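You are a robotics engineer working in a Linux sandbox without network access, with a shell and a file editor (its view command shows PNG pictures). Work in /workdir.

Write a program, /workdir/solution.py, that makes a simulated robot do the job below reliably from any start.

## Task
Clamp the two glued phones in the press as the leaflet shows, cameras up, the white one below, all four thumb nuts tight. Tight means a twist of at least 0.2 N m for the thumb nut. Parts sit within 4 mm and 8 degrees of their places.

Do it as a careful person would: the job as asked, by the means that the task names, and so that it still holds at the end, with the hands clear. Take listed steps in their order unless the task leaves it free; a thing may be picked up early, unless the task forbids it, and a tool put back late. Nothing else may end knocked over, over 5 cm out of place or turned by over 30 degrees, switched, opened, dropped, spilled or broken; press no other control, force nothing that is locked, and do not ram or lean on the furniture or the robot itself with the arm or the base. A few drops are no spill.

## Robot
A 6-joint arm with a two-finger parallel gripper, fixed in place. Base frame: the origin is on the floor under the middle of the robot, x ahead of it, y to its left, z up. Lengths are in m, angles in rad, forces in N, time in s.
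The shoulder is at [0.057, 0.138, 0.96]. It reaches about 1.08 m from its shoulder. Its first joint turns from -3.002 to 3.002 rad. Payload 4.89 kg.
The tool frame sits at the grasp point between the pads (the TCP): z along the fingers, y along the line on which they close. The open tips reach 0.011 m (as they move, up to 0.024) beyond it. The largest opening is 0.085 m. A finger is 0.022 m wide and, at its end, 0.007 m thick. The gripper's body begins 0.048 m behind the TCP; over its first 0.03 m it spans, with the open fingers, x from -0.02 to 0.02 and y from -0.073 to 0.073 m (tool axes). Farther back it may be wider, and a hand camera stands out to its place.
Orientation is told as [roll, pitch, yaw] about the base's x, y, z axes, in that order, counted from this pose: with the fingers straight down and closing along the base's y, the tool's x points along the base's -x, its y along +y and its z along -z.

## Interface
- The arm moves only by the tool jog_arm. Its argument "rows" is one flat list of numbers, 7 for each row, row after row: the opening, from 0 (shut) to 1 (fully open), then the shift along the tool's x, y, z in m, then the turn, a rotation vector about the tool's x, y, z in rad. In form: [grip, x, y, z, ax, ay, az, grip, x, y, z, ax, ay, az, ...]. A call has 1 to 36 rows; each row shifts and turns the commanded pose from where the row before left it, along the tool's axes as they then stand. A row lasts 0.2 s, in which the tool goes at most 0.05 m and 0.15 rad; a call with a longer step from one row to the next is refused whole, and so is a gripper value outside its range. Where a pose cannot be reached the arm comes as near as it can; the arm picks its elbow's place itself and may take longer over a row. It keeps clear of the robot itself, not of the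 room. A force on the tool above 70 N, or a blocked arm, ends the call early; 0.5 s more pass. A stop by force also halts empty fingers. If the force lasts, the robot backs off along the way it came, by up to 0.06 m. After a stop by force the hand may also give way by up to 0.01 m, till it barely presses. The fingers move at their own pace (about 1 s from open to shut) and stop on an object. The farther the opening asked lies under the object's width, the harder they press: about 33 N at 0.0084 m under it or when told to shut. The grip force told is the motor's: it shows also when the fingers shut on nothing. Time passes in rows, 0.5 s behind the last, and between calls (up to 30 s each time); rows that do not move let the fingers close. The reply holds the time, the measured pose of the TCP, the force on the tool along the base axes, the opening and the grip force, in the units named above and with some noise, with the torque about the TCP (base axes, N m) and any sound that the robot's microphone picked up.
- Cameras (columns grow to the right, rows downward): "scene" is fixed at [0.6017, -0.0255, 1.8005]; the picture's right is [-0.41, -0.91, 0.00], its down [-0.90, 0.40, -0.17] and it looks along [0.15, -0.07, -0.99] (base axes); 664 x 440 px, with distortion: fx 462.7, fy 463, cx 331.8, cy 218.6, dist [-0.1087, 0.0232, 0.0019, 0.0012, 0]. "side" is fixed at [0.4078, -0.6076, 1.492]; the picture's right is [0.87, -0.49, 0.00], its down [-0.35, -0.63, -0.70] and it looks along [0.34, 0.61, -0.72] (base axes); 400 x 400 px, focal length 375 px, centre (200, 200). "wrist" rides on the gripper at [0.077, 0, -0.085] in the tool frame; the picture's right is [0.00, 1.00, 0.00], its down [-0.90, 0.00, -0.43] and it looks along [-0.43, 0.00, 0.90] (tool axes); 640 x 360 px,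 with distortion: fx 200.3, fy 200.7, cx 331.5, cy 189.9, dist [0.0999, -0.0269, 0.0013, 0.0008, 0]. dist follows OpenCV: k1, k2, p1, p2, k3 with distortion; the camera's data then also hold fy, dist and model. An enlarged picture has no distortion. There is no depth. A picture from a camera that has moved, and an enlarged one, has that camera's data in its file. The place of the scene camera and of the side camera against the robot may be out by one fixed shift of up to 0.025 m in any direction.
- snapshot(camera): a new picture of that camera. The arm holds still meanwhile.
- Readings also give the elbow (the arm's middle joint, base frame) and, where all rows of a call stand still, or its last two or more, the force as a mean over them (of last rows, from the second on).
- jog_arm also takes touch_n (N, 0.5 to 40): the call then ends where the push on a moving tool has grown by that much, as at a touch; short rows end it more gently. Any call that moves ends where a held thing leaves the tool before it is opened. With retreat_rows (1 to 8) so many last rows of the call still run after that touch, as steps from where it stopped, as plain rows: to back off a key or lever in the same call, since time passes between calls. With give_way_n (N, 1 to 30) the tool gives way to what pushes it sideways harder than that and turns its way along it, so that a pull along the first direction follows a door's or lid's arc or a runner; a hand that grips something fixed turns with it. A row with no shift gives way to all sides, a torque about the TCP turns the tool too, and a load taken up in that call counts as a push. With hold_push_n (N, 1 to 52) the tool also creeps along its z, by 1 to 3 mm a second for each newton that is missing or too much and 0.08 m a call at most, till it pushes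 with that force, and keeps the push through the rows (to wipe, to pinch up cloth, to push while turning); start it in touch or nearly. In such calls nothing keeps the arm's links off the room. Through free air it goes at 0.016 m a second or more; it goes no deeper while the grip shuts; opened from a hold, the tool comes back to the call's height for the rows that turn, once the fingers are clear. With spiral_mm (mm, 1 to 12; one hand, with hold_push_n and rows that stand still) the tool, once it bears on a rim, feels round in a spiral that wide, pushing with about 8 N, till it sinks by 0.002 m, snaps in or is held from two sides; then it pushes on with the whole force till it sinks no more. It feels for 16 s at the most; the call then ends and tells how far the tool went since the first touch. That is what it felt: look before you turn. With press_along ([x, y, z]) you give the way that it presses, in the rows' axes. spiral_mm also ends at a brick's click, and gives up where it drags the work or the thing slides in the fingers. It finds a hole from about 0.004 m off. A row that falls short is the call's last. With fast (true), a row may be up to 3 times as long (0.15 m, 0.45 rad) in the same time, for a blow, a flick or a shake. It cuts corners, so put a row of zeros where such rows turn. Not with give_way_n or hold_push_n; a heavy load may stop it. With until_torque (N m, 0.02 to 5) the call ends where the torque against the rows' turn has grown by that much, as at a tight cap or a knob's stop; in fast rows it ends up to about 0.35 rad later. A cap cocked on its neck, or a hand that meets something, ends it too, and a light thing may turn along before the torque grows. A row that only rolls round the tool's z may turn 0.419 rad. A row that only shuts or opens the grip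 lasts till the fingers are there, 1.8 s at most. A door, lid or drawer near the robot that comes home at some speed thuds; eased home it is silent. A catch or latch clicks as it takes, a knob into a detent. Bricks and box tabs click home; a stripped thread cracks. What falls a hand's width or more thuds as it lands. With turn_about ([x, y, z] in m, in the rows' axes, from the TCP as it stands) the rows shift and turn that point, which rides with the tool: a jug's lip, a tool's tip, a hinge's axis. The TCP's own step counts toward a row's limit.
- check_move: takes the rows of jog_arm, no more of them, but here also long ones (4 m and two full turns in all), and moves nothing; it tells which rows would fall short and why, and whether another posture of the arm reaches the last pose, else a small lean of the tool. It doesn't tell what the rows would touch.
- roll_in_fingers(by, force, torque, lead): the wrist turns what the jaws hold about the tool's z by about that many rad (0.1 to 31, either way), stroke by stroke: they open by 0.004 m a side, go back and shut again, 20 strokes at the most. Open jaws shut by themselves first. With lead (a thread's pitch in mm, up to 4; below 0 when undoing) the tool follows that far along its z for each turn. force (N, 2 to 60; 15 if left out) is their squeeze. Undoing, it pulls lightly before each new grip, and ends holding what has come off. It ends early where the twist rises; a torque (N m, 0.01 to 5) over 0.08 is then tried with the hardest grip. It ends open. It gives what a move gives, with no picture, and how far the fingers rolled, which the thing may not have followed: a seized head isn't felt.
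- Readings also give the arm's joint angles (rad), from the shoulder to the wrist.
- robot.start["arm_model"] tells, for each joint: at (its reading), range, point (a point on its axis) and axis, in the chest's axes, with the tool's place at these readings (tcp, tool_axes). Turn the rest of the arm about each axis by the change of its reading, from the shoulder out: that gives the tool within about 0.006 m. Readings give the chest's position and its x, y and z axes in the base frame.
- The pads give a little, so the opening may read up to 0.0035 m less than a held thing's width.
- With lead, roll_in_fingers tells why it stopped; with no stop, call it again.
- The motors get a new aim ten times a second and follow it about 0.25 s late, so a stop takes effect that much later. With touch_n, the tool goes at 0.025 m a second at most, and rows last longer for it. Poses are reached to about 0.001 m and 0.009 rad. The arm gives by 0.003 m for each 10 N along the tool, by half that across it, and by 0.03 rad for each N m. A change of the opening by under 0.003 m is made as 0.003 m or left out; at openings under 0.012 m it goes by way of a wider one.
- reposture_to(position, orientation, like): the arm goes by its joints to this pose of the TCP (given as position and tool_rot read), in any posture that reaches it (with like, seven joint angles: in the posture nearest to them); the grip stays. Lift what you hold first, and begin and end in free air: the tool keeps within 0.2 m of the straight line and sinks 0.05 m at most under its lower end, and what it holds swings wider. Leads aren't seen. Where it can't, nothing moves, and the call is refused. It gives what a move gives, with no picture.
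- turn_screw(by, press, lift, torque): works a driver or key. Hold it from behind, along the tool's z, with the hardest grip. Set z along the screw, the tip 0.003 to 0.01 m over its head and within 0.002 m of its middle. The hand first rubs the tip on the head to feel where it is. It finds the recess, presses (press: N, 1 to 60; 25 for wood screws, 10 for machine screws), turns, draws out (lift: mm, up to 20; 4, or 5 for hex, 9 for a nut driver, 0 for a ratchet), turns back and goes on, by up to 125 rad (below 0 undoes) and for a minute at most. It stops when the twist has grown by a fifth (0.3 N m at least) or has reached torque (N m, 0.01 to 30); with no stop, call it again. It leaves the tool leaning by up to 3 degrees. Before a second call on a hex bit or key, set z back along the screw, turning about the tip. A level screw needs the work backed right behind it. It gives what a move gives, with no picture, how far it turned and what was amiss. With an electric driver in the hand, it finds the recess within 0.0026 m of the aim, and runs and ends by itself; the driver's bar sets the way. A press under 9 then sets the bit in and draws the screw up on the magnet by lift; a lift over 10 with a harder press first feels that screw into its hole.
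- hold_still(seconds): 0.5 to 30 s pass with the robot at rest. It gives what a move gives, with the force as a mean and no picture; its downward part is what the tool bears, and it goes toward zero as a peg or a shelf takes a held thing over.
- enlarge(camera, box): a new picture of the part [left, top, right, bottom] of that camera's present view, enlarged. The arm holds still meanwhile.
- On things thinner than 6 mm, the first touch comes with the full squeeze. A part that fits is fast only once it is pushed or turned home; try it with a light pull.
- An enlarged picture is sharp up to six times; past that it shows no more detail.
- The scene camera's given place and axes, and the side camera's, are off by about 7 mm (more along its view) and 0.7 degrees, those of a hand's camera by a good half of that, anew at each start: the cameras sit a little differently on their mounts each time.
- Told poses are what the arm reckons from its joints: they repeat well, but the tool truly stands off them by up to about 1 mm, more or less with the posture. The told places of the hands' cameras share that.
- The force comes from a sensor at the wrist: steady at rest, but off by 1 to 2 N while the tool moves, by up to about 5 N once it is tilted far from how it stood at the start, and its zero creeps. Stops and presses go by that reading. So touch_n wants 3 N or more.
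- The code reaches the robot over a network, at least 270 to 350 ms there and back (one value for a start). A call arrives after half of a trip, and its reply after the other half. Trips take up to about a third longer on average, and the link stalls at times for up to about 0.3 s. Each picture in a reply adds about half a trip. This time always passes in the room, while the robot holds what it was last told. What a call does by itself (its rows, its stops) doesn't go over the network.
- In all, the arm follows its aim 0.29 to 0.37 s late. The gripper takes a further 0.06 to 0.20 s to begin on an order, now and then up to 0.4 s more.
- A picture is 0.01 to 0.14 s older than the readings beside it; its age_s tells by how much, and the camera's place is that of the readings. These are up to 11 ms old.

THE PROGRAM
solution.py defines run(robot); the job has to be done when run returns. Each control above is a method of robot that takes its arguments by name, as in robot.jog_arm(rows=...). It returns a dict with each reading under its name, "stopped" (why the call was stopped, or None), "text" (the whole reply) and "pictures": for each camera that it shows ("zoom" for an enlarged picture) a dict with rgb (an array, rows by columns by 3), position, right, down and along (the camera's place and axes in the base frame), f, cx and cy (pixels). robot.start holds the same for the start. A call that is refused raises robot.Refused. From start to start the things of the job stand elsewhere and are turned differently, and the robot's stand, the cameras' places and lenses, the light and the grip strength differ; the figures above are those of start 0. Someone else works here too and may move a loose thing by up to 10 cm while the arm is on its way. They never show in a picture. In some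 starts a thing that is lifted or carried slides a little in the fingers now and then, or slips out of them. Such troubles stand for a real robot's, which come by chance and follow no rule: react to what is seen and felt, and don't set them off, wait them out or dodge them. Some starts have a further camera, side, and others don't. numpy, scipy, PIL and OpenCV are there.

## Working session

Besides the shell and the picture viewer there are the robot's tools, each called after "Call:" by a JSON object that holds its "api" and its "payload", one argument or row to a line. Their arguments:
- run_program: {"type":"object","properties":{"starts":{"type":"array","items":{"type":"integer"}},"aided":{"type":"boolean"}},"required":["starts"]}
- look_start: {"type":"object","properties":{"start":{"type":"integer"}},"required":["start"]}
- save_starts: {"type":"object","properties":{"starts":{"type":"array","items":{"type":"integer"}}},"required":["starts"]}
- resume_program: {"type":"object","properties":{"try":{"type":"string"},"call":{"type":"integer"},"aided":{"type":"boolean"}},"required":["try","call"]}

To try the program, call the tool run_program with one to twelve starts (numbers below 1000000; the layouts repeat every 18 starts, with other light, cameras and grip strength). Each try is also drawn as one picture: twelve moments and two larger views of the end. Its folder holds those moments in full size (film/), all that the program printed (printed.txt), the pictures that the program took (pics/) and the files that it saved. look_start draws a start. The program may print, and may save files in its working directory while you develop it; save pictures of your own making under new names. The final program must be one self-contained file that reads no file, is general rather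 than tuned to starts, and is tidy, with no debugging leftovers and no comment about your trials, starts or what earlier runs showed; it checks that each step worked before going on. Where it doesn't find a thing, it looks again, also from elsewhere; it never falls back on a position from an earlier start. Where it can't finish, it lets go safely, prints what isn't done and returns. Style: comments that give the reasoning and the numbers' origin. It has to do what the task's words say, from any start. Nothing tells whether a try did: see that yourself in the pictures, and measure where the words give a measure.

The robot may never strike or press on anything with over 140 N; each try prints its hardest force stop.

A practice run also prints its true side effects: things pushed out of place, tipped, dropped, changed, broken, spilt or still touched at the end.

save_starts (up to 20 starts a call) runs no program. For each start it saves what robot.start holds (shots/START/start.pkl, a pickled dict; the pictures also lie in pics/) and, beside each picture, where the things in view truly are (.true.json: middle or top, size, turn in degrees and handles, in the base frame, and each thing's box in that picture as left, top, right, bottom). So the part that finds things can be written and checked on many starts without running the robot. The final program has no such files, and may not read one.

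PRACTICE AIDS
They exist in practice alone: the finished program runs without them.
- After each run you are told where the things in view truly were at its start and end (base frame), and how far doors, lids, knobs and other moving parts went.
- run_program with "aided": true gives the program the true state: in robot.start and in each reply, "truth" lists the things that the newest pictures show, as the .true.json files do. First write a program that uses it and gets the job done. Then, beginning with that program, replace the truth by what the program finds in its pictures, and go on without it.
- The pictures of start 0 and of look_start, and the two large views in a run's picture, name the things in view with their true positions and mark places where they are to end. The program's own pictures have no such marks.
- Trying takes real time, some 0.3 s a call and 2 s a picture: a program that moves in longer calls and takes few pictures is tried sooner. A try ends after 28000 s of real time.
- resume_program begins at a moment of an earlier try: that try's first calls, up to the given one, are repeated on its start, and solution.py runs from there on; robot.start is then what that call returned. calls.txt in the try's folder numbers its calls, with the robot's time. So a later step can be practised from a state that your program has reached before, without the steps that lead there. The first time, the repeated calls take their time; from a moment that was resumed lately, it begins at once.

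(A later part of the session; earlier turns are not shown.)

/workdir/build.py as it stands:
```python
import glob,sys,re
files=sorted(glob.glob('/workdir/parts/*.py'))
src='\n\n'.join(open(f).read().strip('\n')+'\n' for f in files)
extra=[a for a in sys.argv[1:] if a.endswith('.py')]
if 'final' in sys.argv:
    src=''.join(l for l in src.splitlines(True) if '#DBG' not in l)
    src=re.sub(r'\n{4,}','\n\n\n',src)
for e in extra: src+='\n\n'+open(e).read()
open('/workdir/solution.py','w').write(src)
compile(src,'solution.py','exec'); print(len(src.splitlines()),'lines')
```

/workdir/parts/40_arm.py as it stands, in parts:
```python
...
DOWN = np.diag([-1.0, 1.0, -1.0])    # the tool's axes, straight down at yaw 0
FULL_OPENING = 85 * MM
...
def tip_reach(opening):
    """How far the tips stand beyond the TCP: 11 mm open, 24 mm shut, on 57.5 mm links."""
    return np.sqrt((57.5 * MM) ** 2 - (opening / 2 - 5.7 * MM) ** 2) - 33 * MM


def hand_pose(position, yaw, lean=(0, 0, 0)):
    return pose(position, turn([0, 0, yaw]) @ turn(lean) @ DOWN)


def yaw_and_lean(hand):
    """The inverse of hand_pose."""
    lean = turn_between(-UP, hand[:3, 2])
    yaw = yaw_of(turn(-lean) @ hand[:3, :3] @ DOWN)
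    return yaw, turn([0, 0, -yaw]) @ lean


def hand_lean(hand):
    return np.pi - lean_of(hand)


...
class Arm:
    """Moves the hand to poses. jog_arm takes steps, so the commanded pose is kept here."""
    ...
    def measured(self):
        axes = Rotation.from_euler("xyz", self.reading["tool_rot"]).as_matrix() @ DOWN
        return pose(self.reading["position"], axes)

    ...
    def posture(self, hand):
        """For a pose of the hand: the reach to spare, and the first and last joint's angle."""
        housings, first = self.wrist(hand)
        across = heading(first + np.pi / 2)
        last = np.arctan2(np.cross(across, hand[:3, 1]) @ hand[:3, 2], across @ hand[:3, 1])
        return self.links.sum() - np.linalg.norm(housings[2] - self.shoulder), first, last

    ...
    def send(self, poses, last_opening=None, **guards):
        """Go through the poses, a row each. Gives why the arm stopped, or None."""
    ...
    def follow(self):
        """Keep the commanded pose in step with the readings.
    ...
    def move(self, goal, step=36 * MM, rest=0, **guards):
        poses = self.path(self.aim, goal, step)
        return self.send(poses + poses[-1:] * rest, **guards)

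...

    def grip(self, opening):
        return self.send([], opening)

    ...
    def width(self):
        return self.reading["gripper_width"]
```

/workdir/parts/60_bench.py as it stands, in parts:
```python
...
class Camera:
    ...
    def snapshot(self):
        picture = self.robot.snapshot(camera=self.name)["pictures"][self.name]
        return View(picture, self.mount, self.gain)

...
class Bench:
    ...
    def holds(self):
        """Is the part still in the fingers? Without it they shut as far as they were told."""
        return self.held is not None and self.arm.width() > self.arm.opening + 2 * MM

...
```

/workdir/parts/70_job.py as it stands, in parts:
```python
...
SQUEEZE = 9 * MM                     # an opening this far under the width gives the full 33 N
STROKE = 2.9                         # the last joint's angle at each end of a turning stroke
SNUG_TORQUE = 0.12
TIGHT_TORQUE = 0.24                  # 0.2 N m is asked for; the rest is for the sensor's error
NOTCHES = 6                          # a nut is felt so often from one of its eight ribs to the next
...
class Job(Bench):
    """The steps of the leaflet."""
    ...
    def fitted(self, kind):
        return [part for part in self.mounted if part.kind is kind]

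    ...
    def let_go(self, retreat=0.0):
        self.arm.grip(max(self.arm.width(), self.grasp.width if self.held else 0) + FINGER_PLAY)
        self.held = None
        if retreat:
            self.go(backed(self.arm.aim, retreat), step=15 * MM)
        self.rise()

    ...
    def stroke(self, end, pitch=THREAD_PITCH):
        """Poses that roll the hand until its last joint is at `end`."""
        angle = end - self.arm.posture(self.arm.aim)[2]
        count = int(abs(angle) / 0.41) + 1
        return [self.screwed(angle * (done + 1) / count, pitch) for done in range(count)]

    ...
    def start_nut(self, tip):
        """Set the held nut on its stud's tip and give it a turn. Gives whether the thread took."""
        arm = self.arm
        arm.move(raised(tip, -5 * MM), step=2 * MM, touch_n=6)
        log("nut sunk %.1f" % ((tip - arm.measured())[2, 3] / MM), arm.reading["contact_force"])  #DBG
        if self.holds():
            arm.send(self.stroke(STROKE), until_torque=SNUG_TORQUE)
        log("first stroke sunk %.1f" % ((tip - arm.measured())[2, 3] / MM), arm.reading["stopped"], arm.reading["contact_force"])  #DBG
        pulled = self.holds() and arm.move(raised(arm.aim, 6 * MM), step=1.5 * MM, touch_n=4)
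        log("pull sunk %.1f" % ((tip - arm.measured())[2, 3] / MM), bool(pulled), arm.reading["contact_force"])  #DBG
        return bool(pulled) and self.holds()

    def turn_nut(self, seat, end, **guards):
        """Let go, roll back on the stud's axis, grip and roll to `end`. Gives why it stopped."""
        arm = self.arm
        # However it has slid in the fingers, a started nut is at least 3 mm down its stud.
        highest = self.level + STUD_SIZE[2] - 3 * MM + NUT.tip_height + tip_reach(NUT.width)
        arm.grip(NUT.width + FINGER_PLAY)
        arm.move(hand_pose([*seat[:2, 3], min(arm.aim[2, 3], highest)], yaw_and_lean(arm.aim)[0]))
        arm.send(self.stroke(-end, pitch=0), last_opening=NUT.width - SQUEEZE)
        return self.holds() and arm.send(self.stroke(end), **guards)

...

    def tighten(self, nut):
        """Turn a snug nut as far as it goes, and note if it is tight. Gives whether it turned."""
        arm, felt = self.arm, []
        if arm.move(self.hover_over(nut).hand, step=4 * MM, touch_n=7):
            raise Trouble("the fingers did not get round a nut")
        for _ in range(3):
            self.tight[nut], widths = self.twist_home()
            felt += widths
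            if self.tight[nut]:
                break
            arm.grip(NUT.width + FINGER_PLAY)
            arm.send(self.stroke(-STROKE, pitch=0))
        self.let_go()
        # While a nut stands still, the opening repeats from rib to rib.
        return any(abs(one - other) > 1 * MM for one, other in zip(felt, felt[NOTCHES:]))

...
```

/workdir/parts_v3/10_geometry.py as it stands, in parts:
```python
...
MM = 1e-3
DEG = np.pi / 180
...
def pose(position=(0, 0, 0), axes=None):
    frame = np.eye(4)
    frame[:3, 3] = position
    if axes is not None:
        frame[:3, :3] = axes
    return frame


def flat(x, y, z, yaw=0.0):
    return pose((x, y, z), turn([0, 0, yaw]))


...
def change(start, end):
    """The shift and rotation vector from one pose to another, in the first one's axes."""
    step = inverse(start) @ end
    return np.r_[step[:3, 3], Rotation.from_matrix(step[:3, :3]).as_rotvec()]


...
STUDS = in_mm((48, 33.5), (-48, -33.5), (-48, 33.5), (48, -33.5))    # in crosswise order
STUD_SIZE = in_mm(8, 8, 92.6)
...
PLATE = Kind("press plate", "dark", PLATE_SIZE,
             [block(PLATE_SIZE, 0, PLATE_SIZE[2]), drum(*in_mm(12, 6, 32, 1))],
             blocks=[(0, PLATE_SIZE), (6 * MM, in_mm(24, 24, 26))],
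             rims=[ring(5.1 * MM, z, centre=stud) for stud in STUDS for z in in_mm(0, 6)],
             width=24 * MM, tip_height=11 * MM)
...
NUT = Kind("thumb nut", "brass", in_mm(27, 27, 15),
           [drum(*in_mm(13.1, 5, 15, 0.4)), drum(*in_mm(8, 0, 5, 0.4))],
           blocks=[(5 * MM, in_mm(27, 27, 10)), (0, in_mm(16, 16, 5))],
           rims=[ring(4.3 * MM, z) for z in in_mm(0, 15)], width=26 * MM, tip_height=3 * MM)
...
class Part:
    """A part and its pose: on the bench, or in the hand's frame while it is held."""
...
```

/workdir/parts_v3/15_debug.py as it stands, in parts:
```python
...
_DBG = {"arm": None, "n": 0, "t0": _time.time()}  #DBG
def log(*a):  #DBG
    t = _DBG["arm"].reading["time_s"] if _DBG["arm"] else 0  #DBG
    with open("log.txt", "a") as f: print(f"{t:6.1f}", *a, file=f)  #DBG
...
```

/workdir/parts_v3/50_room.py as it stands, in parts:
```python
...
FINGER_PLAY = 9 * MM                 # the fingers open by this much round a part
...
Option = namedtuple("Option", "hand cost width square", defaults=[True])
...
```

```bash
cd /workdir && awk '$1>290 && $1<895' runs/028_start84/log.txt | grep -v -E "best of|steady|sight" | cut -c1-170
```

```text
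 290.8 insert short 1.0 stopped in row 10: the force on the tool changed b [0.7, -0.5, -1.4] 0.0235
 294.0 confirm 0.75
 294.0 === mount buffer sleeve real 274
 305.5 gripped 0.0168 True [-0.4  0.  27.2] [-1.272e+02 -1.272e+02  1.000e-01] [0.6, -0.2, 0.6]
 310.6 held buffer sleeve 0.8 [-0.4 -0.3 -0. ] [ 0.  -0.6  0. ]
 313.2 settle [-0.59 -0.15  0.01]
 316.1 settle [-0.79 -0.15 -0.19]
 319.0 settle [0.21 0.15 0.11]
 320.9 insert short 23.5 stopped in row 5: the force on the tool changed by [0.1, -0.3, 0.5] 0.0168
 324.8 spiral short 1.5 [-0.1 -0.6] time_s: 324.8
 328.2 confirm 0.74
 328.2 === mount buffer sleeve real 318
 339.7 gripped 0.0171 True [ 0.3  0.  27.2] [137.9 115.7   0. ] [0.4, 0.0, 0.4]
 344.2 held buffer sleeve 0.84 [-0.4 -0.3 -0.2] [ 0.1 -0.4 -0. ]
 346.8 settle [-0.12 -0.59 -0.38]
 349.6 settle [-0.43  0.33 -0.08]
 352.5 settle [-0.08  0.21 -0.08]
 354.3 insert short 23.3 stopped in row 5: the force on the tool changed by [-0.3, -0.1, 0.6] 0.0168
 357.8 spiral short 0.8 [-0.7 -0.5] time_s: 357.8
 361.1 confirm 0.74
 361.1 === mount buffer sleeve real 353
 373.0 gripped 0.0177 True [-0.1  0.  26.8] [ 31.2 177.2   0. ] [0.6, 0.5, 0.4]
 377.4 held buffer sleeve 0.86 [-0.5 -0.3  0.1] [ 0.  -0.3  0. ]
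 380.1 settle [-0.43 -0.18  0.1 ]
 382.9 settle [-0.23 -0.08  0.  ]
 385.5 insert short 1.0  [-0.7, 0.3, 6.2] 0.0177
 389.1 confirm 0.74
 389.1 === mount buffer sleeve real 378
 400.4 gripped 0.018 True [-0.1 -0.  26.3] [-46.6 173.8  -0. ] [0.3, -0.1, 0.4]
 404.6 held buffer sleeve 0.81 [ 0.  -0.3 -0.2] [-0.  -0.4 -0. ]
 407.3 settle [ 0.23  0.09 -0.2 ]
 410.1 insert short 0.0  [-1.7, 0.2, 5.8] 0.018
 413.6 confirm 0.74
 413.6 === mount thumb nut real 412
 426.4 gripped 0.0267 True [ 0.2  0.  26.9] [-1.272e+02 -1.272e+02  1.000e-01] [0.2, -0.3, 0.9]
 435.8 held thumb nut 0.88 [-1.1 -0.3  0.8] [ 0. -0.  0.]
 438.3 settle [ 0.14 -0.53  0.6 ]
 441.2 settle [ 0.24 -0.53  0.2 ]
 444.1 settle [0.14 0.67 0.1 ]
 448.6 nut sunk 2.8 [-0.2, 0.1, 0.6]
 452.8 first stroke sunk 4.6 None [0.6, 0.4, 0.4]
 454.4 pull sunk 4.6 True [0.1, -0.4, -0.4]
 467.0 stroke 0 short 5.1 [0.5 0. ] [3.7, 0.4, 0.7] 0.0249 
 479.2 stroke 1 short 3.4 [0.  0.1] [0.4, 0.3, 0.8] 0.0267 
 491.0 stroke 2 short 2.1 [-0.7  0.2] [0.1, 0.2, 3.9] 0.0264 
 503.1 stroke 3 short 1.0 [-0.1  0. ] [-0.4, 0.0, 3.4] 0.0249 
 515.2 stroke 4 short -1.2 [ 0.5 -0.1] [0.0, 0.3, 0.1] 0.0264 
 525.1 stroke 5 short -0.9 [-0.2 -0.2] [-0.2, 0.1, 0.6] 0.0252 stopped in row 3: the torque grew by the amount as
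 528.0 confirm 0.98
 528.0 === mount thumb nut real 619
 539.7 gripped 0.0264 True [ 0.2 -0.  27.4] [-173.9   46.6   -0. ] [0.8, -0.2, 0.6]
 544.5 held thumb nut 0.89 [-1.7 -0.2  0.8] [0.  0.6 0. ]
 547.0 settle [-0.07  0.36 -0.19]
 549.1 nut sunk 1.9 [0.3, -0.4, 1.4]
 553.2 first stroke sunk 2.8 None [-1.6, 2.2, 0.8]
 554.9 pull sunk 2.8 True [-0.5, 0.1, -0.1]
 567.1 stroke 0 short 6.5 [-1.6  0.1] [-7.6, 0.6, 3.9] 0.0249 
 579.9 stroke 1 short 5.4 [-0.4  0.4] [-7.0, 0.8, 4.6] 0.0249 
 592.2 stroke 2 short 2.6 [0.3 0.9] [-7.4, 3.9, 2.3] 0.0249 
 605.9 stroke 3 short 1.1 [-0.4  0.8] [-8.4, 7.1, 2.6] 0.0249 
 619.8 stroke 4 short 0.1 [0.9 0.9] [-5.9, 8.0, 2.3] 0.0249 
 630.3 stroke 5 short -0.1 [ 1.4 -2.8] [0.9, 0.2, 0.4] 0.0249 stopped in row 4: the torque grew by the amount as
 633.3 confirm 0.96
 633.3 === mount thumb nut real 859
 643.8 gripped 0.0267 True [-0.3  0.  26.9] [ 1.032e+02 -1.474e+02 -1.000e-01] [0.5, 0.0, 1.2]
 649.4 held thumb nut 0.88 [-1.3 -0.3  1.3] [ 0.  -0.1 -0. ]
 651.8 settle [-0.48 -0.07 -0.02]
 654.7 settle [-0.68  0.03  0.78]
 657.5 settle [-0.1  -0.03 -0.21]
 659.5 nut sunk 2.1 [0.7, 0.3, 1.3]
 664.0 first stroke sunk 3.1 None [2.9, 1.3, 0.0]
 665.6 pull sunk 3.1 True [0.0, 0.6, 0.2]
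 677.3 stroke 0 short 6.3 [0.5 0.2] [3.4, 1.7, 0.3] 0.0267 
 688.9 stroke 1 short 4.8 [1.1 0.2] [5.5, 1.7, 0.7] 0.0252 
 701.4 stroke 2 short 2.9 [0.7 0.4] [5.9, 2.0, 0.7] 0.0249 
 713.5 stroke 3 short 1.6 [0.5 0.6] [8.7, 3.9, 0.4] 0.0249 
 726.7 stroke 4 short 0.2 [0.  0.6] [10.6, 7.6, 0.1] 0.0249 
 737.4 stroke 5 short -0.1 [-4.  -1.8] [-0.8, 1.1, 0.8] 0.0249 stopped in row 6: the torque grew by the amount as
 740.6 confirm 0.98
 740.6 === mount thumb nut real 1072
 752.3 gripped 0.0249 True [ 0.4  0.  27.1] [-90.  155.9  -0. ] [-0.2, 0.5, 0.3]
 758.0 held thumb nut 0.9 [-1.4 -0.2 -0.2] [-0.   0.2 -0. ]
 760.5 settle [-0.25 -0.67  0.05]
 763.4 settle [-0.45  0.33 -0.45]
 766.1 settle [ 0.05 -0.57  0.15]
 770.7 nut sunk 1.1 [0.3, 0.1, 1.4]
 774.7 first stroke sunk 4.2 None [-6.8, 1.3, 0.1]
 776.1 pull sunk 4.2 True [-4.3, 1.5, 2.2]
 788.9 stroke 0 short 5.4 [-0.3 -0.5] [-10.4, 1.4, 2.2] 0.0249 
 801.5 stroke 1 short 4.0 [-1.4 -0.2] [-13.3, -1.2, 5.7] 0.0249 
 814.6 stroke 2 short 2.7 [ 5.7 -0.2] [3.7, -3.5, 2.0] 0.0249 
 829.1 stroke 3 short 1.0 [-5.3  0.6] [-12.0, -0.8, 3.2] 0.0249 
 841.6 stroke 4 short -0.5 [ 6.2 -0.3] [6.4, -3.1, 1.5] 0.0249 
 854.6 stroke 5 short -1.9 [-6.2  0.5] [-14.6, -1.1, 5.2] 0.0249 
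 868.0 stroke 6 short -3.2 [ 4.6 -1.8] [2.5, -6.5, 2.0] 0.0249 
 879.4 stroke 7 short -4.5 [-1.  -0.9] [-0.4, -0.6, 1.7] 0.0249 stopped in row 10: the torque grew by the amount a
 882.7 confirm 0.94
 894.5 tighten: idle 0.0 grip 35.8 [0.0261]
```

```bash
cd /workdir && head -3 runs/028_start84/calls.txt | cut -c1-250; awk '{print}' runs/028_start84/calls.txt | grep -n -E " (78[89]|79[0-9]|80[0-9]|81[0-9])\.[0-9]" | cut -c1-420 | head -20; for s in 58 73 64 56 78 79 80 81 82 83 84 85; do grep -E " stroke [0-9]+ short" runs/028_start$s/log.txt | grep -v stopped | python3 -c "
import sys,re,numpy as np
P=[];F=[]
for l in sys.stdin:
    a=re.findall(r'\[([^\]]*)\]',l); P.append(np.hypot(*map(float,a[0].split()))); F.append(np.hypot(*list(map(float,a[1].split(',')))[:2]))
print($s,len(P),'off max %.1f'%max(P),'F',' '.join('%.0f'%f for f in F))"; done
```

```text
1 4.5 s jog_arm
2 4.9 s snapshot
3 9.5 s jog_arm
385:385 788.9 s jog_arm
386:386 790.9 s jog_arm
387:387 792.1 s jog_arm
388:388 797.1 s jog_arm
389:389 801.5 s jog_arm
390:390 803.4 s jog_arm
391:391 804.5 s jog_arm
392:392 810.1 s jog_arm
393:393 814.6 s jog_arm
394:394 816.6 s jog_arm
395:395 817.8 s jog_arm
58 21 off max 4.5 F 1 3 4 7 10 1 1 4 3 4 5 14 7 4 3 8 8 5 4 3 4
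73 20 off max 1.4 F 4 4 4 3 5 1 1 0 1 1 4 3 4 3 4 1 0 0 0 0
64 21 off max 2.3 F 7 7 8 10 9 4 10 6 10 9 10 5 12 11 8 14 2 1 1 3 1
56 20 off max 0.8 F 1 1 1 1 3 1 1 2 4 5 4 4 4 4 4 1 1 1 1 2
78 20 off max 1.0 F 4 3 3 4 3 3 3 3 4 4 3 1 2 4 3 4 3 1 0 4
79 20 off max 0.6 F 5 1 1 1 0 1 1 1 4 4 1 1 4 1 0 0 1 0 0 4
80 20 off max 0.8 F 0 5 5 3 3 5 1 1 0 0 1 4 3 1 2 0 1 0 3 0
81 21 off max 1.0 F 3 3 5 3 4 5 4 1 1 1 1 2 2 1 4 3 4 2 5 2 1
82 20 off max 1.0 F 1 0 1 1 1 1 3 4 4 4 4 0 4 3 5 2 1 3 3 3
83 20 off max 1.4 F 0 5 2 1 4 2 1 1 1 2 0 1 1 0 1 2 0 0 1 0
84 22 off max 6.2 F 4 0 0 0 0 8 7 8 11 10 4 6 6 10 13 10 13 5 12 7 15 7
85 20 off max 0.6 F 3 5 5 3 5 2 0 1 1 1 1 1 1 1 1 2 1 1 1 1
```

```bash
cd /workdir; cat xtight.py; sed -n 372,386p runs/028_start84/calls.txt; grep -m1 " press \[" runs/028_start84/log.txt; cat parts/15_debug.py | head -22
```

```text
def run(robot):
    job = Job.__new__(Job)
    job.robot = robot
    job.arm = arm = Arm(robot); job.arm.opening = job.arm.width()
    _DBG["arm"] = job.arm
    job.level = 0.7297
    job.press = flat(0.7398, -0.0804 if arm.aim[1, 3] < -0.06 else 0.0207, 0.7297, -np.pi / 2)
    job.mat = np.array([[-0.35, -0.25], [0.33, 0.13]])
    job.rack = None; job.surroundings = []; job.loose = []; job.held = None; job.clue = None
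    job.mounted = [Part(PLATE, job.press @ flat(0, 0, 0.062))] + [Part(NUT, job.press @ flat(*stud, 0.082)) for stud in STUDS]
    def nut_truth(nut):
        t = robot.snapshot(camera="wrist").get("truth") or []
        t = [x for x in t if "nut" in str(x.get("name"))]
        x = min(t, key=lambda x: np.hypot(*(np.array(x["centre"][:2]) - nut.frame[:2, 3])))
        return x["yaw"], x["foot_top_z"]
    job.tight = {}
    for _ in range(4):
        turned = []
        for nut in job.fitted(NUT):
            turned.append(job.tighten(nut))
            log("RESULT", turned[-1], job.tight[nut], nut_truth(nut))
        if not any(turned): break
    for nut in job.fitted(NUT):
        arm.move(job.hover_over(nut).hand, step=4 * MM, touch_n=7)
        arm.grip(0)
        arm.send([job.screwed(0.1 * (i + 1), 0) for i in range(30)])
        log("DYN", nut_truth(nut))
        job.let_go()
372 760.5 s jog_arm
373 761.7 s jog_arm
374 763.4 s jog_arm
375 764.5 s jog_arm
376 766.1 s jog_arm
377 767.4 s jog_arm
378 768.6 s jog_arm
379 770.7 s jog_arm
380 774.7 s jog_arm
381 776.1 s jog_arm
382 778.1 s jog_arm
383 779.4 s jog_arm
384 784.4 s jog_arm
385 788.9 s jog_arm
386 790.9 s jog_arm
  36.5 press [740.8 -80.1 729.8] [ -0.   -0.  -90.1] mount [-3.7  2.2 -3.8] [-0.5  0.4  0. ] scene [-7.9 -5.8 15.6] [ 0.   0.  -0.3]
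import time as _time  #DBG
_DBG = {"arm": None, "n": 0, "t0": _time.time()}  #DBG
def log(*a):  #DBG
    t = _DBG["arm"].reading["time_s"] if _DBG["arm"] else 0  #DBG
    with open("log.txt", "a") as f: print(f"{t:6.1f}", *a, file=f)  #DBG
def show(f):  #DBG
    return f"{np.round(f[:3, 3] / MM, 1)} {np.round(Rotation.from_matrix(f[:3, :3]).as_rotvec() / DEG, 1)}"  #DBG
def sketch(view, items, tag):  #DBG
    im = np.clip(view.rgb[:, :, ::-1], 0, 255).astype(np.uint8).copy()  #DBG
    im[view.clear == 0, 1] = np.minimum(im[view.clear == 0, 1].astype(int) + 25, 255)  #DBG
    for kind, fr in items:  #DBG
        for u in view.project(apply(fr, contour(view, kind, fr)[0])):  #DBG
            if abs(u).max() < 5000: cv2.circle(im, (int(round(u[0])), int(round(u[1]))), 1, (255, 0, 255), -1)  #DBG
    _DBG["n"] += 1  #DBG
    cv2.imwrite(f"s{_DBG['n']:03d}_{tag.replace(' ', '_')}.jpg", im)  #DBG
    return f"s{_DBG['n']:03d}"  #DBG
def sheet(views, part):  #DBG
    ims = []  #DBG
    for view in views:  #DBG
        im = np.clip(view.rgb[:, :, ::-1], 0, 255).astype(np.uint8).copy()  #DBG
        for u in view.project(apply(part.frame, contour(view, part.kind, part.frame, 60)[0])):  #DBG
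            if abs(u).max() < 5000: cv2.circle(im, (int(round(u[0])), int(round(u[1]))), 0 if part.kind.round else 1, (255, 0, 255), -1)  #DBG
```

```bash
cd /workdir && cat > xcentre.py <<'EOF'
def run(robot):
    job = Job.__new__(Job)
    job.robot = robot
    job.arm = arm = Arm(robot); arm.opening = NUT.width - SQUEEZE
    _DBG["arm"] = arm
    job.level = 0.7298
    seat = flat(0.7073, -0.1281, 0.7298 + 0.082)
    job.held = Part(NUT, np.eye(4))
    def say(tag):
        r = arm.reading
        log(tag, "pos", np.round((arm.measured() - seat)[:3, 3] / MM, 1), "F", r["contact_force"], "M", r["moment"], "w", r["gripper_width"], "lean %.2f" % (hand_lean(arm.measured()) / DEG), "j6 %.2f" % arm.posture(arm.measured())[2], (r["stopped"] or "")[:50])
    def truth(tag):
        t = robot.snapshot(camera="wrist").get("truth") or []
        log(tag, [(x["name"][-5:], np.round((np.array(x["centre"]) - seat[:3, 3]) / MM, 1).tolist(), x["yaw"]) for x in t if "nut" in x["name"] or "base" in x["name"] or "plate" in x["name"]])
    def pieces(end, n=6, **guards):
        poses = job.stroke(end)
        start = arm.aim
        steps = [change(a, b) for a, b in zip([start] + poses, poses)]
        for chunk in np.array_split(np.arange(len(steps)), n):
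            rows = [[arm.opening / FULL_OPENING, *steps[i]] for i in chunk]
            arm.reading = robot.jog_arm(rows=np.round(rows, 9).ravel().tolist(), **guards)
            say("   piece")
        arm.aim = poses[-1]; arm.follow()
    def centre(xy):
        arm.move(hand_pose([*xy, arm.aim[2, 3]], yaw_and_lean(arm.aim)[0]))
    say("start"); truth("truth")
    OPEN, SHUT = NUT.width + FINGER_PLAY, NUT.width - SQUEEZE
    arm.grip(OPEN); say("open"); truth("truth")
    centre(seat[:2, 3]); say("centred")
    arm.send(job.stroke(-STROKE, pitch=0)); say("back")
    arm.grip(SHUT); say("grip")
    pieces(STROKE); truth("truth")
    arm.grip(OPEN); say("open"); truth("truth")
    centre(seat[:2, 3]); say("centred")
    for j in (1.3, -0.27, -1.33, -2.9):
        arm.send(job.stroke(j, pitch=0)); say("rolled")
        arm.send([], SHUT, give_way_n=2); say("grip give way")
        arm.grip(OPEN); say("open")
    truth("truth")
    arm.grip(SHUT); say("grip")
    pieces(STROKE); truth("truth")
    arm.grip(OPEN); say("open")
    arm.send(job.stroke(-STROKE, pitch=0), last_opening=SHUT); say("back+grip")
    try:
        arm.send(job.stroke(STROKE), give_way_n=3, until_torque=0.12); say("stroke give way"); truth("truth")
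        log(arm.reading["text"][:900])
        arm.grip(OPEN); say("open")
        arm.send(job.stroke(-STROKE, pitch=0), last_opening=SHUT); say("back+grip")
        arm.send(job.stroke(STROKE, pitch=0), give_way_n=3, until_torque=0.12); say("stroke give way no pitch"); truth("truth")
        arm.grip(OPEN); say("open")
    except robot.Refused as e:
        log("refused", e)
EOF
python3 build.py xcentre.py
```

```text
2221 lines
```

Call:
{"api": "resume_program", "payload": {
  "try": "028_start84",
  "call": 381,
  "aided": true
}}

```text
start 84: the program ran to its end; ended at 859 s after 46 calls; force stops 0; side effects: none; picture: runs/029_start84/film.png
truly, at the start (base frame, m): silicone pad middle [0.611, 0.253, 0.734], turned 115.0 degrees; glued phone middle [0.581, -0.206, 0.735], turned -84.0 degrees; silicone pad middle [0.979, 0.219, 0.734], turned -21.0 degrees; glued phone middle [0.667, -0.304, 0.735], turned -93.0 degrees; silicone pad middle [0.736, 0.201, 0.734], turned 79.0 degrees; press plate middle [0.787, -0.305, 0.746], turned -104.0 degrees; stop pin middle [0.845, 0.145, 0.761], turned -90.0 degrees; stop pin middle [0.845, 0.105, 0.761], turned -90.0 degrees; buffer sleeve middle [0.591, -0.084, 0.737], turned -85.0 degrees; buffer sleeve middle [0.645, -0.104, 0.737], turned -56.0 degrees; buffer sleeve middle [0.592, 0.041, 0.737], turned -25.0 degrees; buffer sleeve middle [0.837, -0.14, 0.737], turned 165.0 degrees; thumb nut middle [0.651, 0.131, 0.737], turned 3.0 degrees; thumb nut middle [0.785, 0.094, 0.737], turned 74.0 degrees; thumb nut middle [0.69, 0.063, 0.737], turned 29.0 degrees; thumb nut middle [0.522, -0.343, 0.737], turned 44.0 degrees
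truly, at the end (base frame, m): silicone pad middle [0.741, -0.079, 0.752], turned 91.0 degrees; glued phone middle [0.741, -0.081, 0.761], turned -89.0 degrees; silicone pad middle [0.74, -0.079, 0.787], turned -90.0 degrees; glued phone middle [0.74, -0.079, 0.779], turned -89.0 degrees; silicone pad middle [0.741, -0.081, 0.77], turned 91.0 degrees; press plate middle [0.741, -0.079, 0.807], turned -89.0 degrees; stop pin middle [0.741, -0.15, 0.763], turned -89.0 degrees; stop pin middle [0.739, -0.01, 0.763], turned -99.0 degrees; buffer sleeve middle [0.705, -0.032, 0.806], turned -67.0 degrees; buffer sleeve middle [0.773, -0.032, 0.806], turned -48.0 degrees; buffer sleeve middle [0.775, -0.127, 0.806], turned -32.0 degrees; buffer sleeve middle [0.708, -0.128, 0.807], turned 158.0 degrees; thumb nut middle [0.706, -0.032, 0.821], turned -155.0 degrees; thumb nut middle [0.707, -0.128, 0.823], turned -32.0 degrees; thumb nut middle [0.773, -0.031, 0.821], turned -106.0 degrees; thumb nut middle [0.774, -0.127, 0.821], turned 66.0 degrees
```

```bash
cd /workdir && cut -c1-260 runs/029_start84/log.txt
```

```text
 776.1 start pos [-1.4 -0.5 33.6] F [-4.3, 1.5, 2.2] M [-0.03, 0.1, 0.03] w 0.0249 lean 0.57 j6 2.90 stopped in row 3: the force on the tool changed by
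 776.1 truth [('plate', [32.7, 49.1, -4.8], -89.0), ('b nut', [-2.3, 96.1, 9.2], -156.0), ('b nut', [-1.3, 0.1, 15.2], -167.0), ('b nut', [64.7, 97.1, 9.2], -106.0), ('b nut', [65.7, 1.1, 9.2], 66.0)]
 778.5 open pos [-1.5 -0.5 33.6] F [0.4, 0.2, 0.7] M [-0.02, 0.06, -0.02] w 0.0348 lean 0.49 j6 2.90 
 778.5 truth [('plate', [32.7, 49.1, -4.8], -89.0), ('b nut', [-2.3, 96.1, 9.2], -156.0), ('b nut', [-1.3, 0.1, 15.2], -167.0), ('b nut', [64.7, 97.1, 9.2], -106.0), ('b nut', [65.7, 1.1, 9.2], 66.0)]
 780.2 centred pos [ 2.5  0.1 33.7] F [0.0, 0.3, 0.8] M [-0.06, 0.0, -0.01] w 0.0348 lean 0.29 j6 2.90 
 784.1 back pos [ 2.5  0.2 33.8] F [-0.2, 0.7, 0.7] M [-0.1, -0.03, -0.01] w 0.0348 lean 0.58 j6 -2.90 
 785.8 grip pos [ 1.3 -1.6 33.9] F [-4.2, -4.2, 1.8] M [-0.11, 0.07, -0.02] w 0.0267 lean 0.60 j6 -2.90 
 787.4    piece pos [-1.1 -2.3 33.6] F [-11.2, -4.8, 2.5] M [-0.13, 0.15, 0.04] w 0.0267 lean 0.64 j6 -1.74 
 789.6    piece pos [ 0.3 -0.1 33.1] F [-6.2, 1.3, 2.3] M [-0.09, 0.12, -0.02] w 0.0252 lean 0.26 j6 -0.58 
 791.2    piece pos [ 0.1 -0.8 33. ] F [-5.6, -2.5, 1.8] M [0.03, 0.17, 0.03] w 0.0252 lean 0.16 j6 0.58 
 792.7    piece pos [-0.4 -0.9 32.9] F [-8.9, -2.3, 2.2] M [-0.05, 0.19, 0.02] w 0.0249 lean 0.16 j6 1.35 
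 794.1    piece pos [-0.8 -0.6 32.7] F [-8.9, -1.7, 2.2] M [-0.06, 0.19, 0.02] w 0.0249 lean 0.16 j6 2.12 
 795.5    piece pos [-0.8 -0.2 32.5] F [-9.2, 0.9, 2.3] M [-0.1, 0.16, 0.02] w 0.0249 lean 0.17 j6 2.90 
 795.5 truth [('plate', [33.7, 49.1, -4.8], -89.0), ('b nut', [-2.3, 96.1, 9.2], -156.0), ('b nut', [-0.3, 0.1, 14.2], -123.0), ('b nut', [64.7, 97.1, 9.2], -106.0), ('b nut', [66.7, 1.1, 9.2], 66.0)]
 798.1 open pos [-0.9 -0.2 32.5] F [-0.2, 0.0, 0.9] M [0.0, -0.02, 0.0] w 0.0348 lean 0.17 j6 2.90 
 798.1 truth [('plate', [33.7, 49.1, -4.8], -89.0), ('b nut', [-2.3, 96.1, 9.2], -156.0), ('b nut', [-0.3, 0.1, 14.2], -123.0), ('b nut', [64.7, 97.1, 9.2], -106.0), ('b nut', [66.7, 1.1, 9.2], 66.0)]
 799.9 centred pos [ 3.4  0.1 32.5] F [-0.4, -0.1, 0.7] M [0.01, -0.03, -0.01] w 0.0348 lean 0.33 j6 2.91 
 801.8 rolled pos [ 3.3  0.  32.1] F [-0.2, 0.3, 0.5] M [-0.05, -0.02, -0.03] w 0.0348 lean 0.21 j6 1.30 
 804.2 grip give way pos [-0.1 -0.1 32.3] F [-2.5, -0.6, 0.5] M [-0.06, 0.16, -0.02] w 0.0249 lean 0.26 j6 1.30 
 805.6 open pos [ 0.8 -0.1 32.7] F [-0.2, 0.5, 0.4] M [-0.07, -0.01, -0.02] w 0.0348 lean 0.21 j6 1.30 
 807.5 rolled pos [ 0.6 -0.1 32.7] F [-0.1, 0.4, 0.6] M [-0.06, -0.02, -0.02] w 0.0348 lean 0.21 j6 -0.27 
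 809.8 grip give way pos [ 0.8 -0.5 32.9] F [0.1, -0.1, 0.8] M [-0.03, 0.01, 0.0] w 0.0249 lean 0.42 j6 -0.27 
 811.4 open pos [ 0.7 -0.1 32.6] F [-0.4, 0.2, 0.6] M [-0.02, -0.07, -0.02] w 0.0348 lean 0.42 j6 -0.27 
 813.0 rolled pos [ 0.5 -0.1 32.6] F [-0.4, 0.2, 0.7] M [-0.03, -0.07, -0.02] w 0.0348 lean 0.11 j6 -1.33 
 814.6 grip give way pos [ 0.3  0.1 32.7] F [-1.7, 1.3, 0.8] M [-0.02, -0.03, -0.02] w 0.0267 lean 0.00 j6 -1.33 
 816.2 open pos [ 0.4  0.1 32.8] F [-0.5, 0.2, 0.4] M [-0.01, -0.08, -0.01] w 0.0357 lean 0.00 j6 -1.33 
 818.0 rolled pos [ 0.3  0.2 32.7] F [0.1, 0.3, 0.6] M [-0.05, 0.01, -0.01] w 0.0357 lean 0.06 j6 -2.90 
 819.6 grip give way pos [-0.2 -0.3 33. ] F [-1.9, -1.6, 0.9] M [-0.1, 0.0, -0.03] w 0.0267 lean 0.23 j6 -2.90 
 821.2 open pos [ 0.8  0.  32.9] F [-0.1, 0.2, 0.2] M [-0.03, 0.0, -0.01] w 0.0357 lean 0.23 j6 -2.90 
 821.2 truth [('plate', [33.7, 49.1, -4.8], -89.0), ('b nut', [-1.3, 96.1, 9.2], -156.0), ('b nut', [-0.3, 0.1, 14.2], -120.0), ('b nut', [65.7, 97.1, 9.2], -106.0), ('b nut', [66.7, 1.1, 9.2], 66.0)]
 823.6 grip pos [ 0.3 -0.6 33. ] F [-1.7, -1.9, 0.5] M [-0.06, 0.02, -0.03] w 0.0267 lean 0.29 j6 -2.90 
 825.2    piece pos [-0.4 -0.7 32.9] F [-3.2, -3.3, 0.4] M [-0.08, 0.04, 0.01] w 0.0267 lean 0.17 j6 -1.75 
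 827.5    piece pos [-0.7 -0.3 32.4] F [-3.9, -1.1, 0.7] M [0.01, 0.14, 0.01] w 0.0264 lean 0.16 j6 -0.58 
 829.2    piece pos [-0.5 -0.1 32. ] F [-4.5, -1.3, 1.0] M [-0.01, 0.02, 0.02] w 0.0264 lean 0.11 j6 0.58 
 830.6    piece pos [-0.2  0.  31.8] F [-3.6, -1.2, 0.8] M [-0.03, -0.06, 0.03] w 0.0264 lean 0.11 j6 1.35 
 832.0    piece pos [ 0.3 -0.2 31.6] F [0.0, -0.5, 0.4] M [-0.02, 0.01, 0.02] w 0.0264 lean 0.11 j6 2.13 
 833.5    piece pos [ 0.3 -0.5 31.4] F [0.1, -0.5, 0.9] M [-0.05, 0.01, 0.01] w 0.0264 lean 0.11 j6 2.90 
 833.5 truth [('plate', [33.7, 49.1, -4.8], -89.0), ('b nut', [-1.3, 96.1, 9.2], -155.0), ('b nut', [-0.3, 0.1, 13.2], -90.0), ('b nut', [65.7, 97.1, 9.2], -106.0), ('b nut', [66.7, 1.1, 9.2], 66.0)]
 835.6 open pos [ 0.3 -0.5 31.5] F [-0.1, 0.3, 0.8] M [-0.05, -0.01, -0.01] w 0.0351 lean 0.11 j6 2.90 
 840.6 back+grip pos [ 0.2 -0.7 31.6] F [-1.3, -0.5, 0.8] M [-0.14, 0.01, 0.02] w 0.0264 lean 0.11 j6 -2.90 
 844.8 stroke give way pos [ 0.  -0.4 30.3] F [-0.2, -0.1, 1.0] M [-0.05, -0.03, 0.01] w 0.0264 lean 0.31 j6 2.90 
 844.8 truth [('plate', [33.7, 49.1, -4.8], -89.0), ('b nut', [-1.3, 96.1, 9.2], -155.0), ('b nut', [-0.3, 0.1, 12.2], -63.0), ('b nut', [65.7, 97.1, 9.2], -106.0), ('b nut', [66.7, 1.1, 9.2], 66.0)]
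 844.8 time_s: 844.8
position: [0.7073, -0.1285, 0.8421]
tool_rot: [0.002, 0.005, 2.981]
contact_force: [-0.2, -0.1, 1.0]
moment: [-0.05, -0.03, 0.01]
gripper_width: 0.0264
gripper_force: 28.7
joint angles: [-0.4, 0.572, 0.0, 1.637, 2.213, 1.571, 2.901]
elbow: [0.275, -0.083, 1.3169]
joints allow a turn about the tool's z of: [0.0, -5.934]
chest position: [-0.0001, -0.0001, 0.9599]
chest axes: [[1.0, 0.0, 0.0], [0.0, 1.0, 0.0], [0.0, 0.0, 1.0]]
 846.9 open pos [ 0.  -0.4 30.4] F [-0.3, 0.3, 0.5] M [-0.06, -0.05, 0.0] w 0.0351 lean 0.31 j6 2.90 
 852.6 back+grip pos [-0.1 -0.5 30.1] F [-0.3, -0.1, 0.7] M [-0.01, 0.0, -0.02] w 0.0249 lean 0.11 j6 -2.90 
 856.9 stroke give way no pitch pos [ 0.1 -0.6 28.7] F [-0.8, -0.1, 0.7] M [-0.02, 0.02, -0.03] w 0.0249 lean 0.11 j6 2.90 
 856.9 truth [('plate', [33.7, 49.1, -4.8], -89.0), ('b nut', [-1.3, 96.1, 9.2], -155.0), ('b nut', [-0.3, 0.1, 11.2], -32.0), ('b nut', [65.7, 97.1, 9.2], -106.0), ('b nut', [66.7, 1.1, 9.2], 66.0)]
 859.0 open pos [ 0.  -0.3 30. ] F [0.0, 0.1, 0.6] M [-0.02, 0.01, 0.0] w 0.0348 lean 0.11 j6 2.90 
```

```bash
cd /workdir && cp -r parts parts_v4 && python3 - <<'EOF'
def sub(path, old, new):
    s=open(path).read(); assert s.count(old)==1,(path,old,s.count(old)); open(path,'w').write(s.replace(old,new))
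J='parts/70_job.py'
s=open(J).read()
a=s.index("    def turn_nut(self"); b=s.index("    def tighten(self")
s=s[:a]+'''    def regrip(self, end):
        """Let go of a nut on its stud, roll the last joint to `end` and grip again."""
        self.arm.grip(NUT.width + FINGER_PLAY)
        self.arm.send(self.stroke(end, pitch=0))
        self.arm.grip(NUT.width - SQUEEZE, give_way_n=SIDE_FORCE)

    def turn_nut(self, end, **guards):
        """A whole stroke that ends at `end`. Gives why it stopped."""
        self.regrip(-end)
        return self.holds() and self.arm.send(self.stroke(end), give_way_n=SIDE_FORCE, **guards)

    def run_nut_down(self, seat):
        """Turn a started nut, stroke by stroke, until it is snug on its sleeve."""
        arm, stops, count = self.arm, 0, 0
        above = NUT.tip_height + tip_reach(NUT.width)
        # However it has slid in the fingers, a started nut is at least 3 mm down its stud.
        height = min(arm.aim[2, 3], self.level + STUD_SIZE[2] - 3 * MM + above)
        arm.grip(NUT.width + FINGER_PLAY)
        arm.move(hand_pose([*seat[:2, 3], height], yaw_and_lean(arm.aim)[0]))
        # A grip centres the hand along one line only, so one is taken square to the strokes'.
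        self.regrip(np.pi / 2 - STROKE)
        log("centred", np.round((arm.measured() - seat)[:2, 3] / MM, 1), arm.reading["contact_force"], arm.width())  #DBG
        while count < 12 and stops < 3 and self.holds():
            stopped = self.turn_nut(STROKE, until_torque=SNUG_TORQUE)
            log("stroke", count, "short %.1f" % ((arm.measured()[2, 3] - seat[2, 3] - above) / MM), np.round((arm.measured() - seat)[:2, 3] / MM, 1), arm.reading["contact_force"], arm.width(), "lean %.1f" % (hand_lean(arm.measured()) / DEG), (stopped or "")[:50])  #DBG
            if stopped and arm.measured()[2, 3] < seat[2, 3] + above + 3 * MM:
                return True
            count, stops = count + 1, stops + bool(stopped)
        # It binds on the way, or never meets the sleeve: take it off again.
        for _ in range(count + 1 if self.holds() else 0):
            log("undo")  #DBG
            self.turn_nut(-STROKE)
        return False

'''+s[b:]
open(J,'w').write(s)
sub(J,"arm.send(self.stroke(STROKE), until_torque=SNUG_TORQUE)","arm.send(self.stroke(STROKE), give_way_n=SIDE_FORCE, until_torque=SNUG_TORQUE)")
sub(J,"        arm.grip(0)\n        twists","        arm.grip(0, give_way_n=SIDE_FORCE)\n        twists")
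sub(J,"SNUG_TORQUE = 0.12\n","SIDE_FORCE = 2.5                     # the hand yields to a nut: the loose press slides at 10 N\nSNUG_TORQUE = 0.12                   # a nut runs free with 0.03 N m\n")
sub('parts/40_arm.py',"""    def grip(self, opening):
        return self.send([], opening)""","""    def grip(self, opening, **guards):
        return self.send([], opening, **guards)""")
EOF
grep -n "last_opening" parts/*.py
cat > xcentre2.py <<'EOF'
def run(robot):
    job = Job.__new__(Job)
    job.robot = robot
    job.arm = arm = Arm(robot); arm.opening = NUT.width - SQUEEZE
    _DBG["arm"] = arm
    job.level = 0.7298
    job.press = flat(0.7408, -0.0801, 0.7298, -90.1 * DEG)
    job.mat = np.array([[-0.35, -0.25], [0.33, 0.13]])
    job.rack = None; job.surroundings = []; job.loose = []; job.clue = None
    job.mounted = [Part(PLATE, job.press @ flat(0, 0, 0.062))] + [Part(NUT, job.press @ flat(*stud, 0.082)) for stud in STUDS]
    seat = job.mounted[-1].frame
    job.held = Part(NUT, pose((0, 0, 0.027), DOWN)); job.grasp = Option(None, 0, NUT.width)
    def truth(tag):
        t = robot.snapshot(camera="wrist").get("truth") or []
        log(tag, [(x["name"][-5:], np.round((np.array(x["centre"]) - seat[:3, 3]) / MM, 1).tolist(), x["yaw"]) for x in t if "nut" in x["name"] or "plate" in x["name"]])
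    truth("truth")
    log("DOWN", job.run_nut_down(seat)); job.let_go(); truth("truth")
    job.tight = {}
    for _ in range(4):
        turned = []
        for nut in job.fitted(NUT):
            turned.append(job.tighten(nut))
            log("RESULT", turned[-1], job.tight[nut]); truth("truth")
        if not any(turned): break
EOF
python3 build.py xcentre2.py
```

```text
parts/40_arm.py:106:    def send(self, poses, last_opening=None, **guards):
parts/40_arm.py:115:        if last_opening is not None:
parts/40_arm.py:116:            self.opening = float(np.clip(last_opening, 0, FULL_OPENING))
2202 lines
```

Call:
{"api": "resume_program", "payload": {
  "try": "028_start84",
  "call": 381,
  "aided": true
}}

```text
start 84: the program ran to its end; ended at 1564 s after 426 calls; force stops 0; side effects: none; picture: runs/030_start84/film.png
truly, at the start (base frame, m): silicone pad middle [0.611, 0.253, 0.734], turned 115.0 degrees; glued phone middle [0.581, -0.206, 0.735], turned -84.0 degrees; silicone pad middle [0.979, 0.219, 0.734], turned -21.0 degrees; glued phone middle [0.667, -0.304, 0.735], turned -93.0 degrees; silicone pad middle [0.736, 0.201, 0.734], turned 79.0 degrees; press plate middle [0.787, -0.305, 0.746], turned -104.0 degrees; stop pin middle [0.845, 0.145, 0.761], turned -90.0 degrees; stop pin middle [0.845, 0.105, 0.761], turned -90.0 degrees; buffer sleeve middle [0.591, -0.084, 0.737], turned -85.0 degrees; buffer sleeve middle [0.645, -0.104, 0.737], turned -56.0 degrees; buffer sleeve middle [0.592, 0.041, 0.737], turned -25.0 degrees; buffer sleeve middle [0.837, -0.14, 0.737], turned 165.0 degrees; thumb nut middle [0.651, 0.131, 0.737], turned 3.0 degrees; thumb nut middle [0.785, 0.094, 0.737], turned 74.0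 degrees; thumb nut middle [0.69, 0.063, 0.737], turned 29.0 degrees; thumb nut middle [0.522, -0.343, 0.737], turned 44.0 degrees
truly, at the end (base frame, m): silicone pad middle [0.742, -0.079, 0.751], turned 89.0 degrees; glued phone middle [0.742, -0.08, 0.76], turned -91.0 degrees; glued phone middle [0.741, -0.078, 0.778], turned -91.0 degrees; silicone pad middle [0.742, -0.08, 0.769], turned 89.0 degrees; press plate middle [0.742, -0.078, 0.807], turned -91.0 degrees; stop pin middle [0.74, -0.149, 0.763], turned -91.0 degrees; buffer sleeve middle [0.708, -0.03, 0.806], turned -77.0 degrees; buffer sleeve middle [0.776, -0.032, 0.806], turned -51.0 degrees; buffer sleeve middle [0.774, -0.127, 0.806], turned -39.0 degrees; buffer sleeve middle [0.707, -0.126, 0.806], turned 152.0 degrees; thumb nut middle [0.708, -0.031, 0.82], turned -6.0 degrees; thumb nut middle [0.707, -0.127, 0.82], turned -85.0 degrees; thumb nut middle [0.775, -0.032, 0.82], turned 106.0 degrees; thumb nut middle [0.774, -0.128, 0.82], turned -86.0 degrees; press base middle [0.741, -0.079, 0.776], turned -91.0 degrees; press leaflet middle [1.014, -0.099, 0.863], turned -79.0 degrees
```

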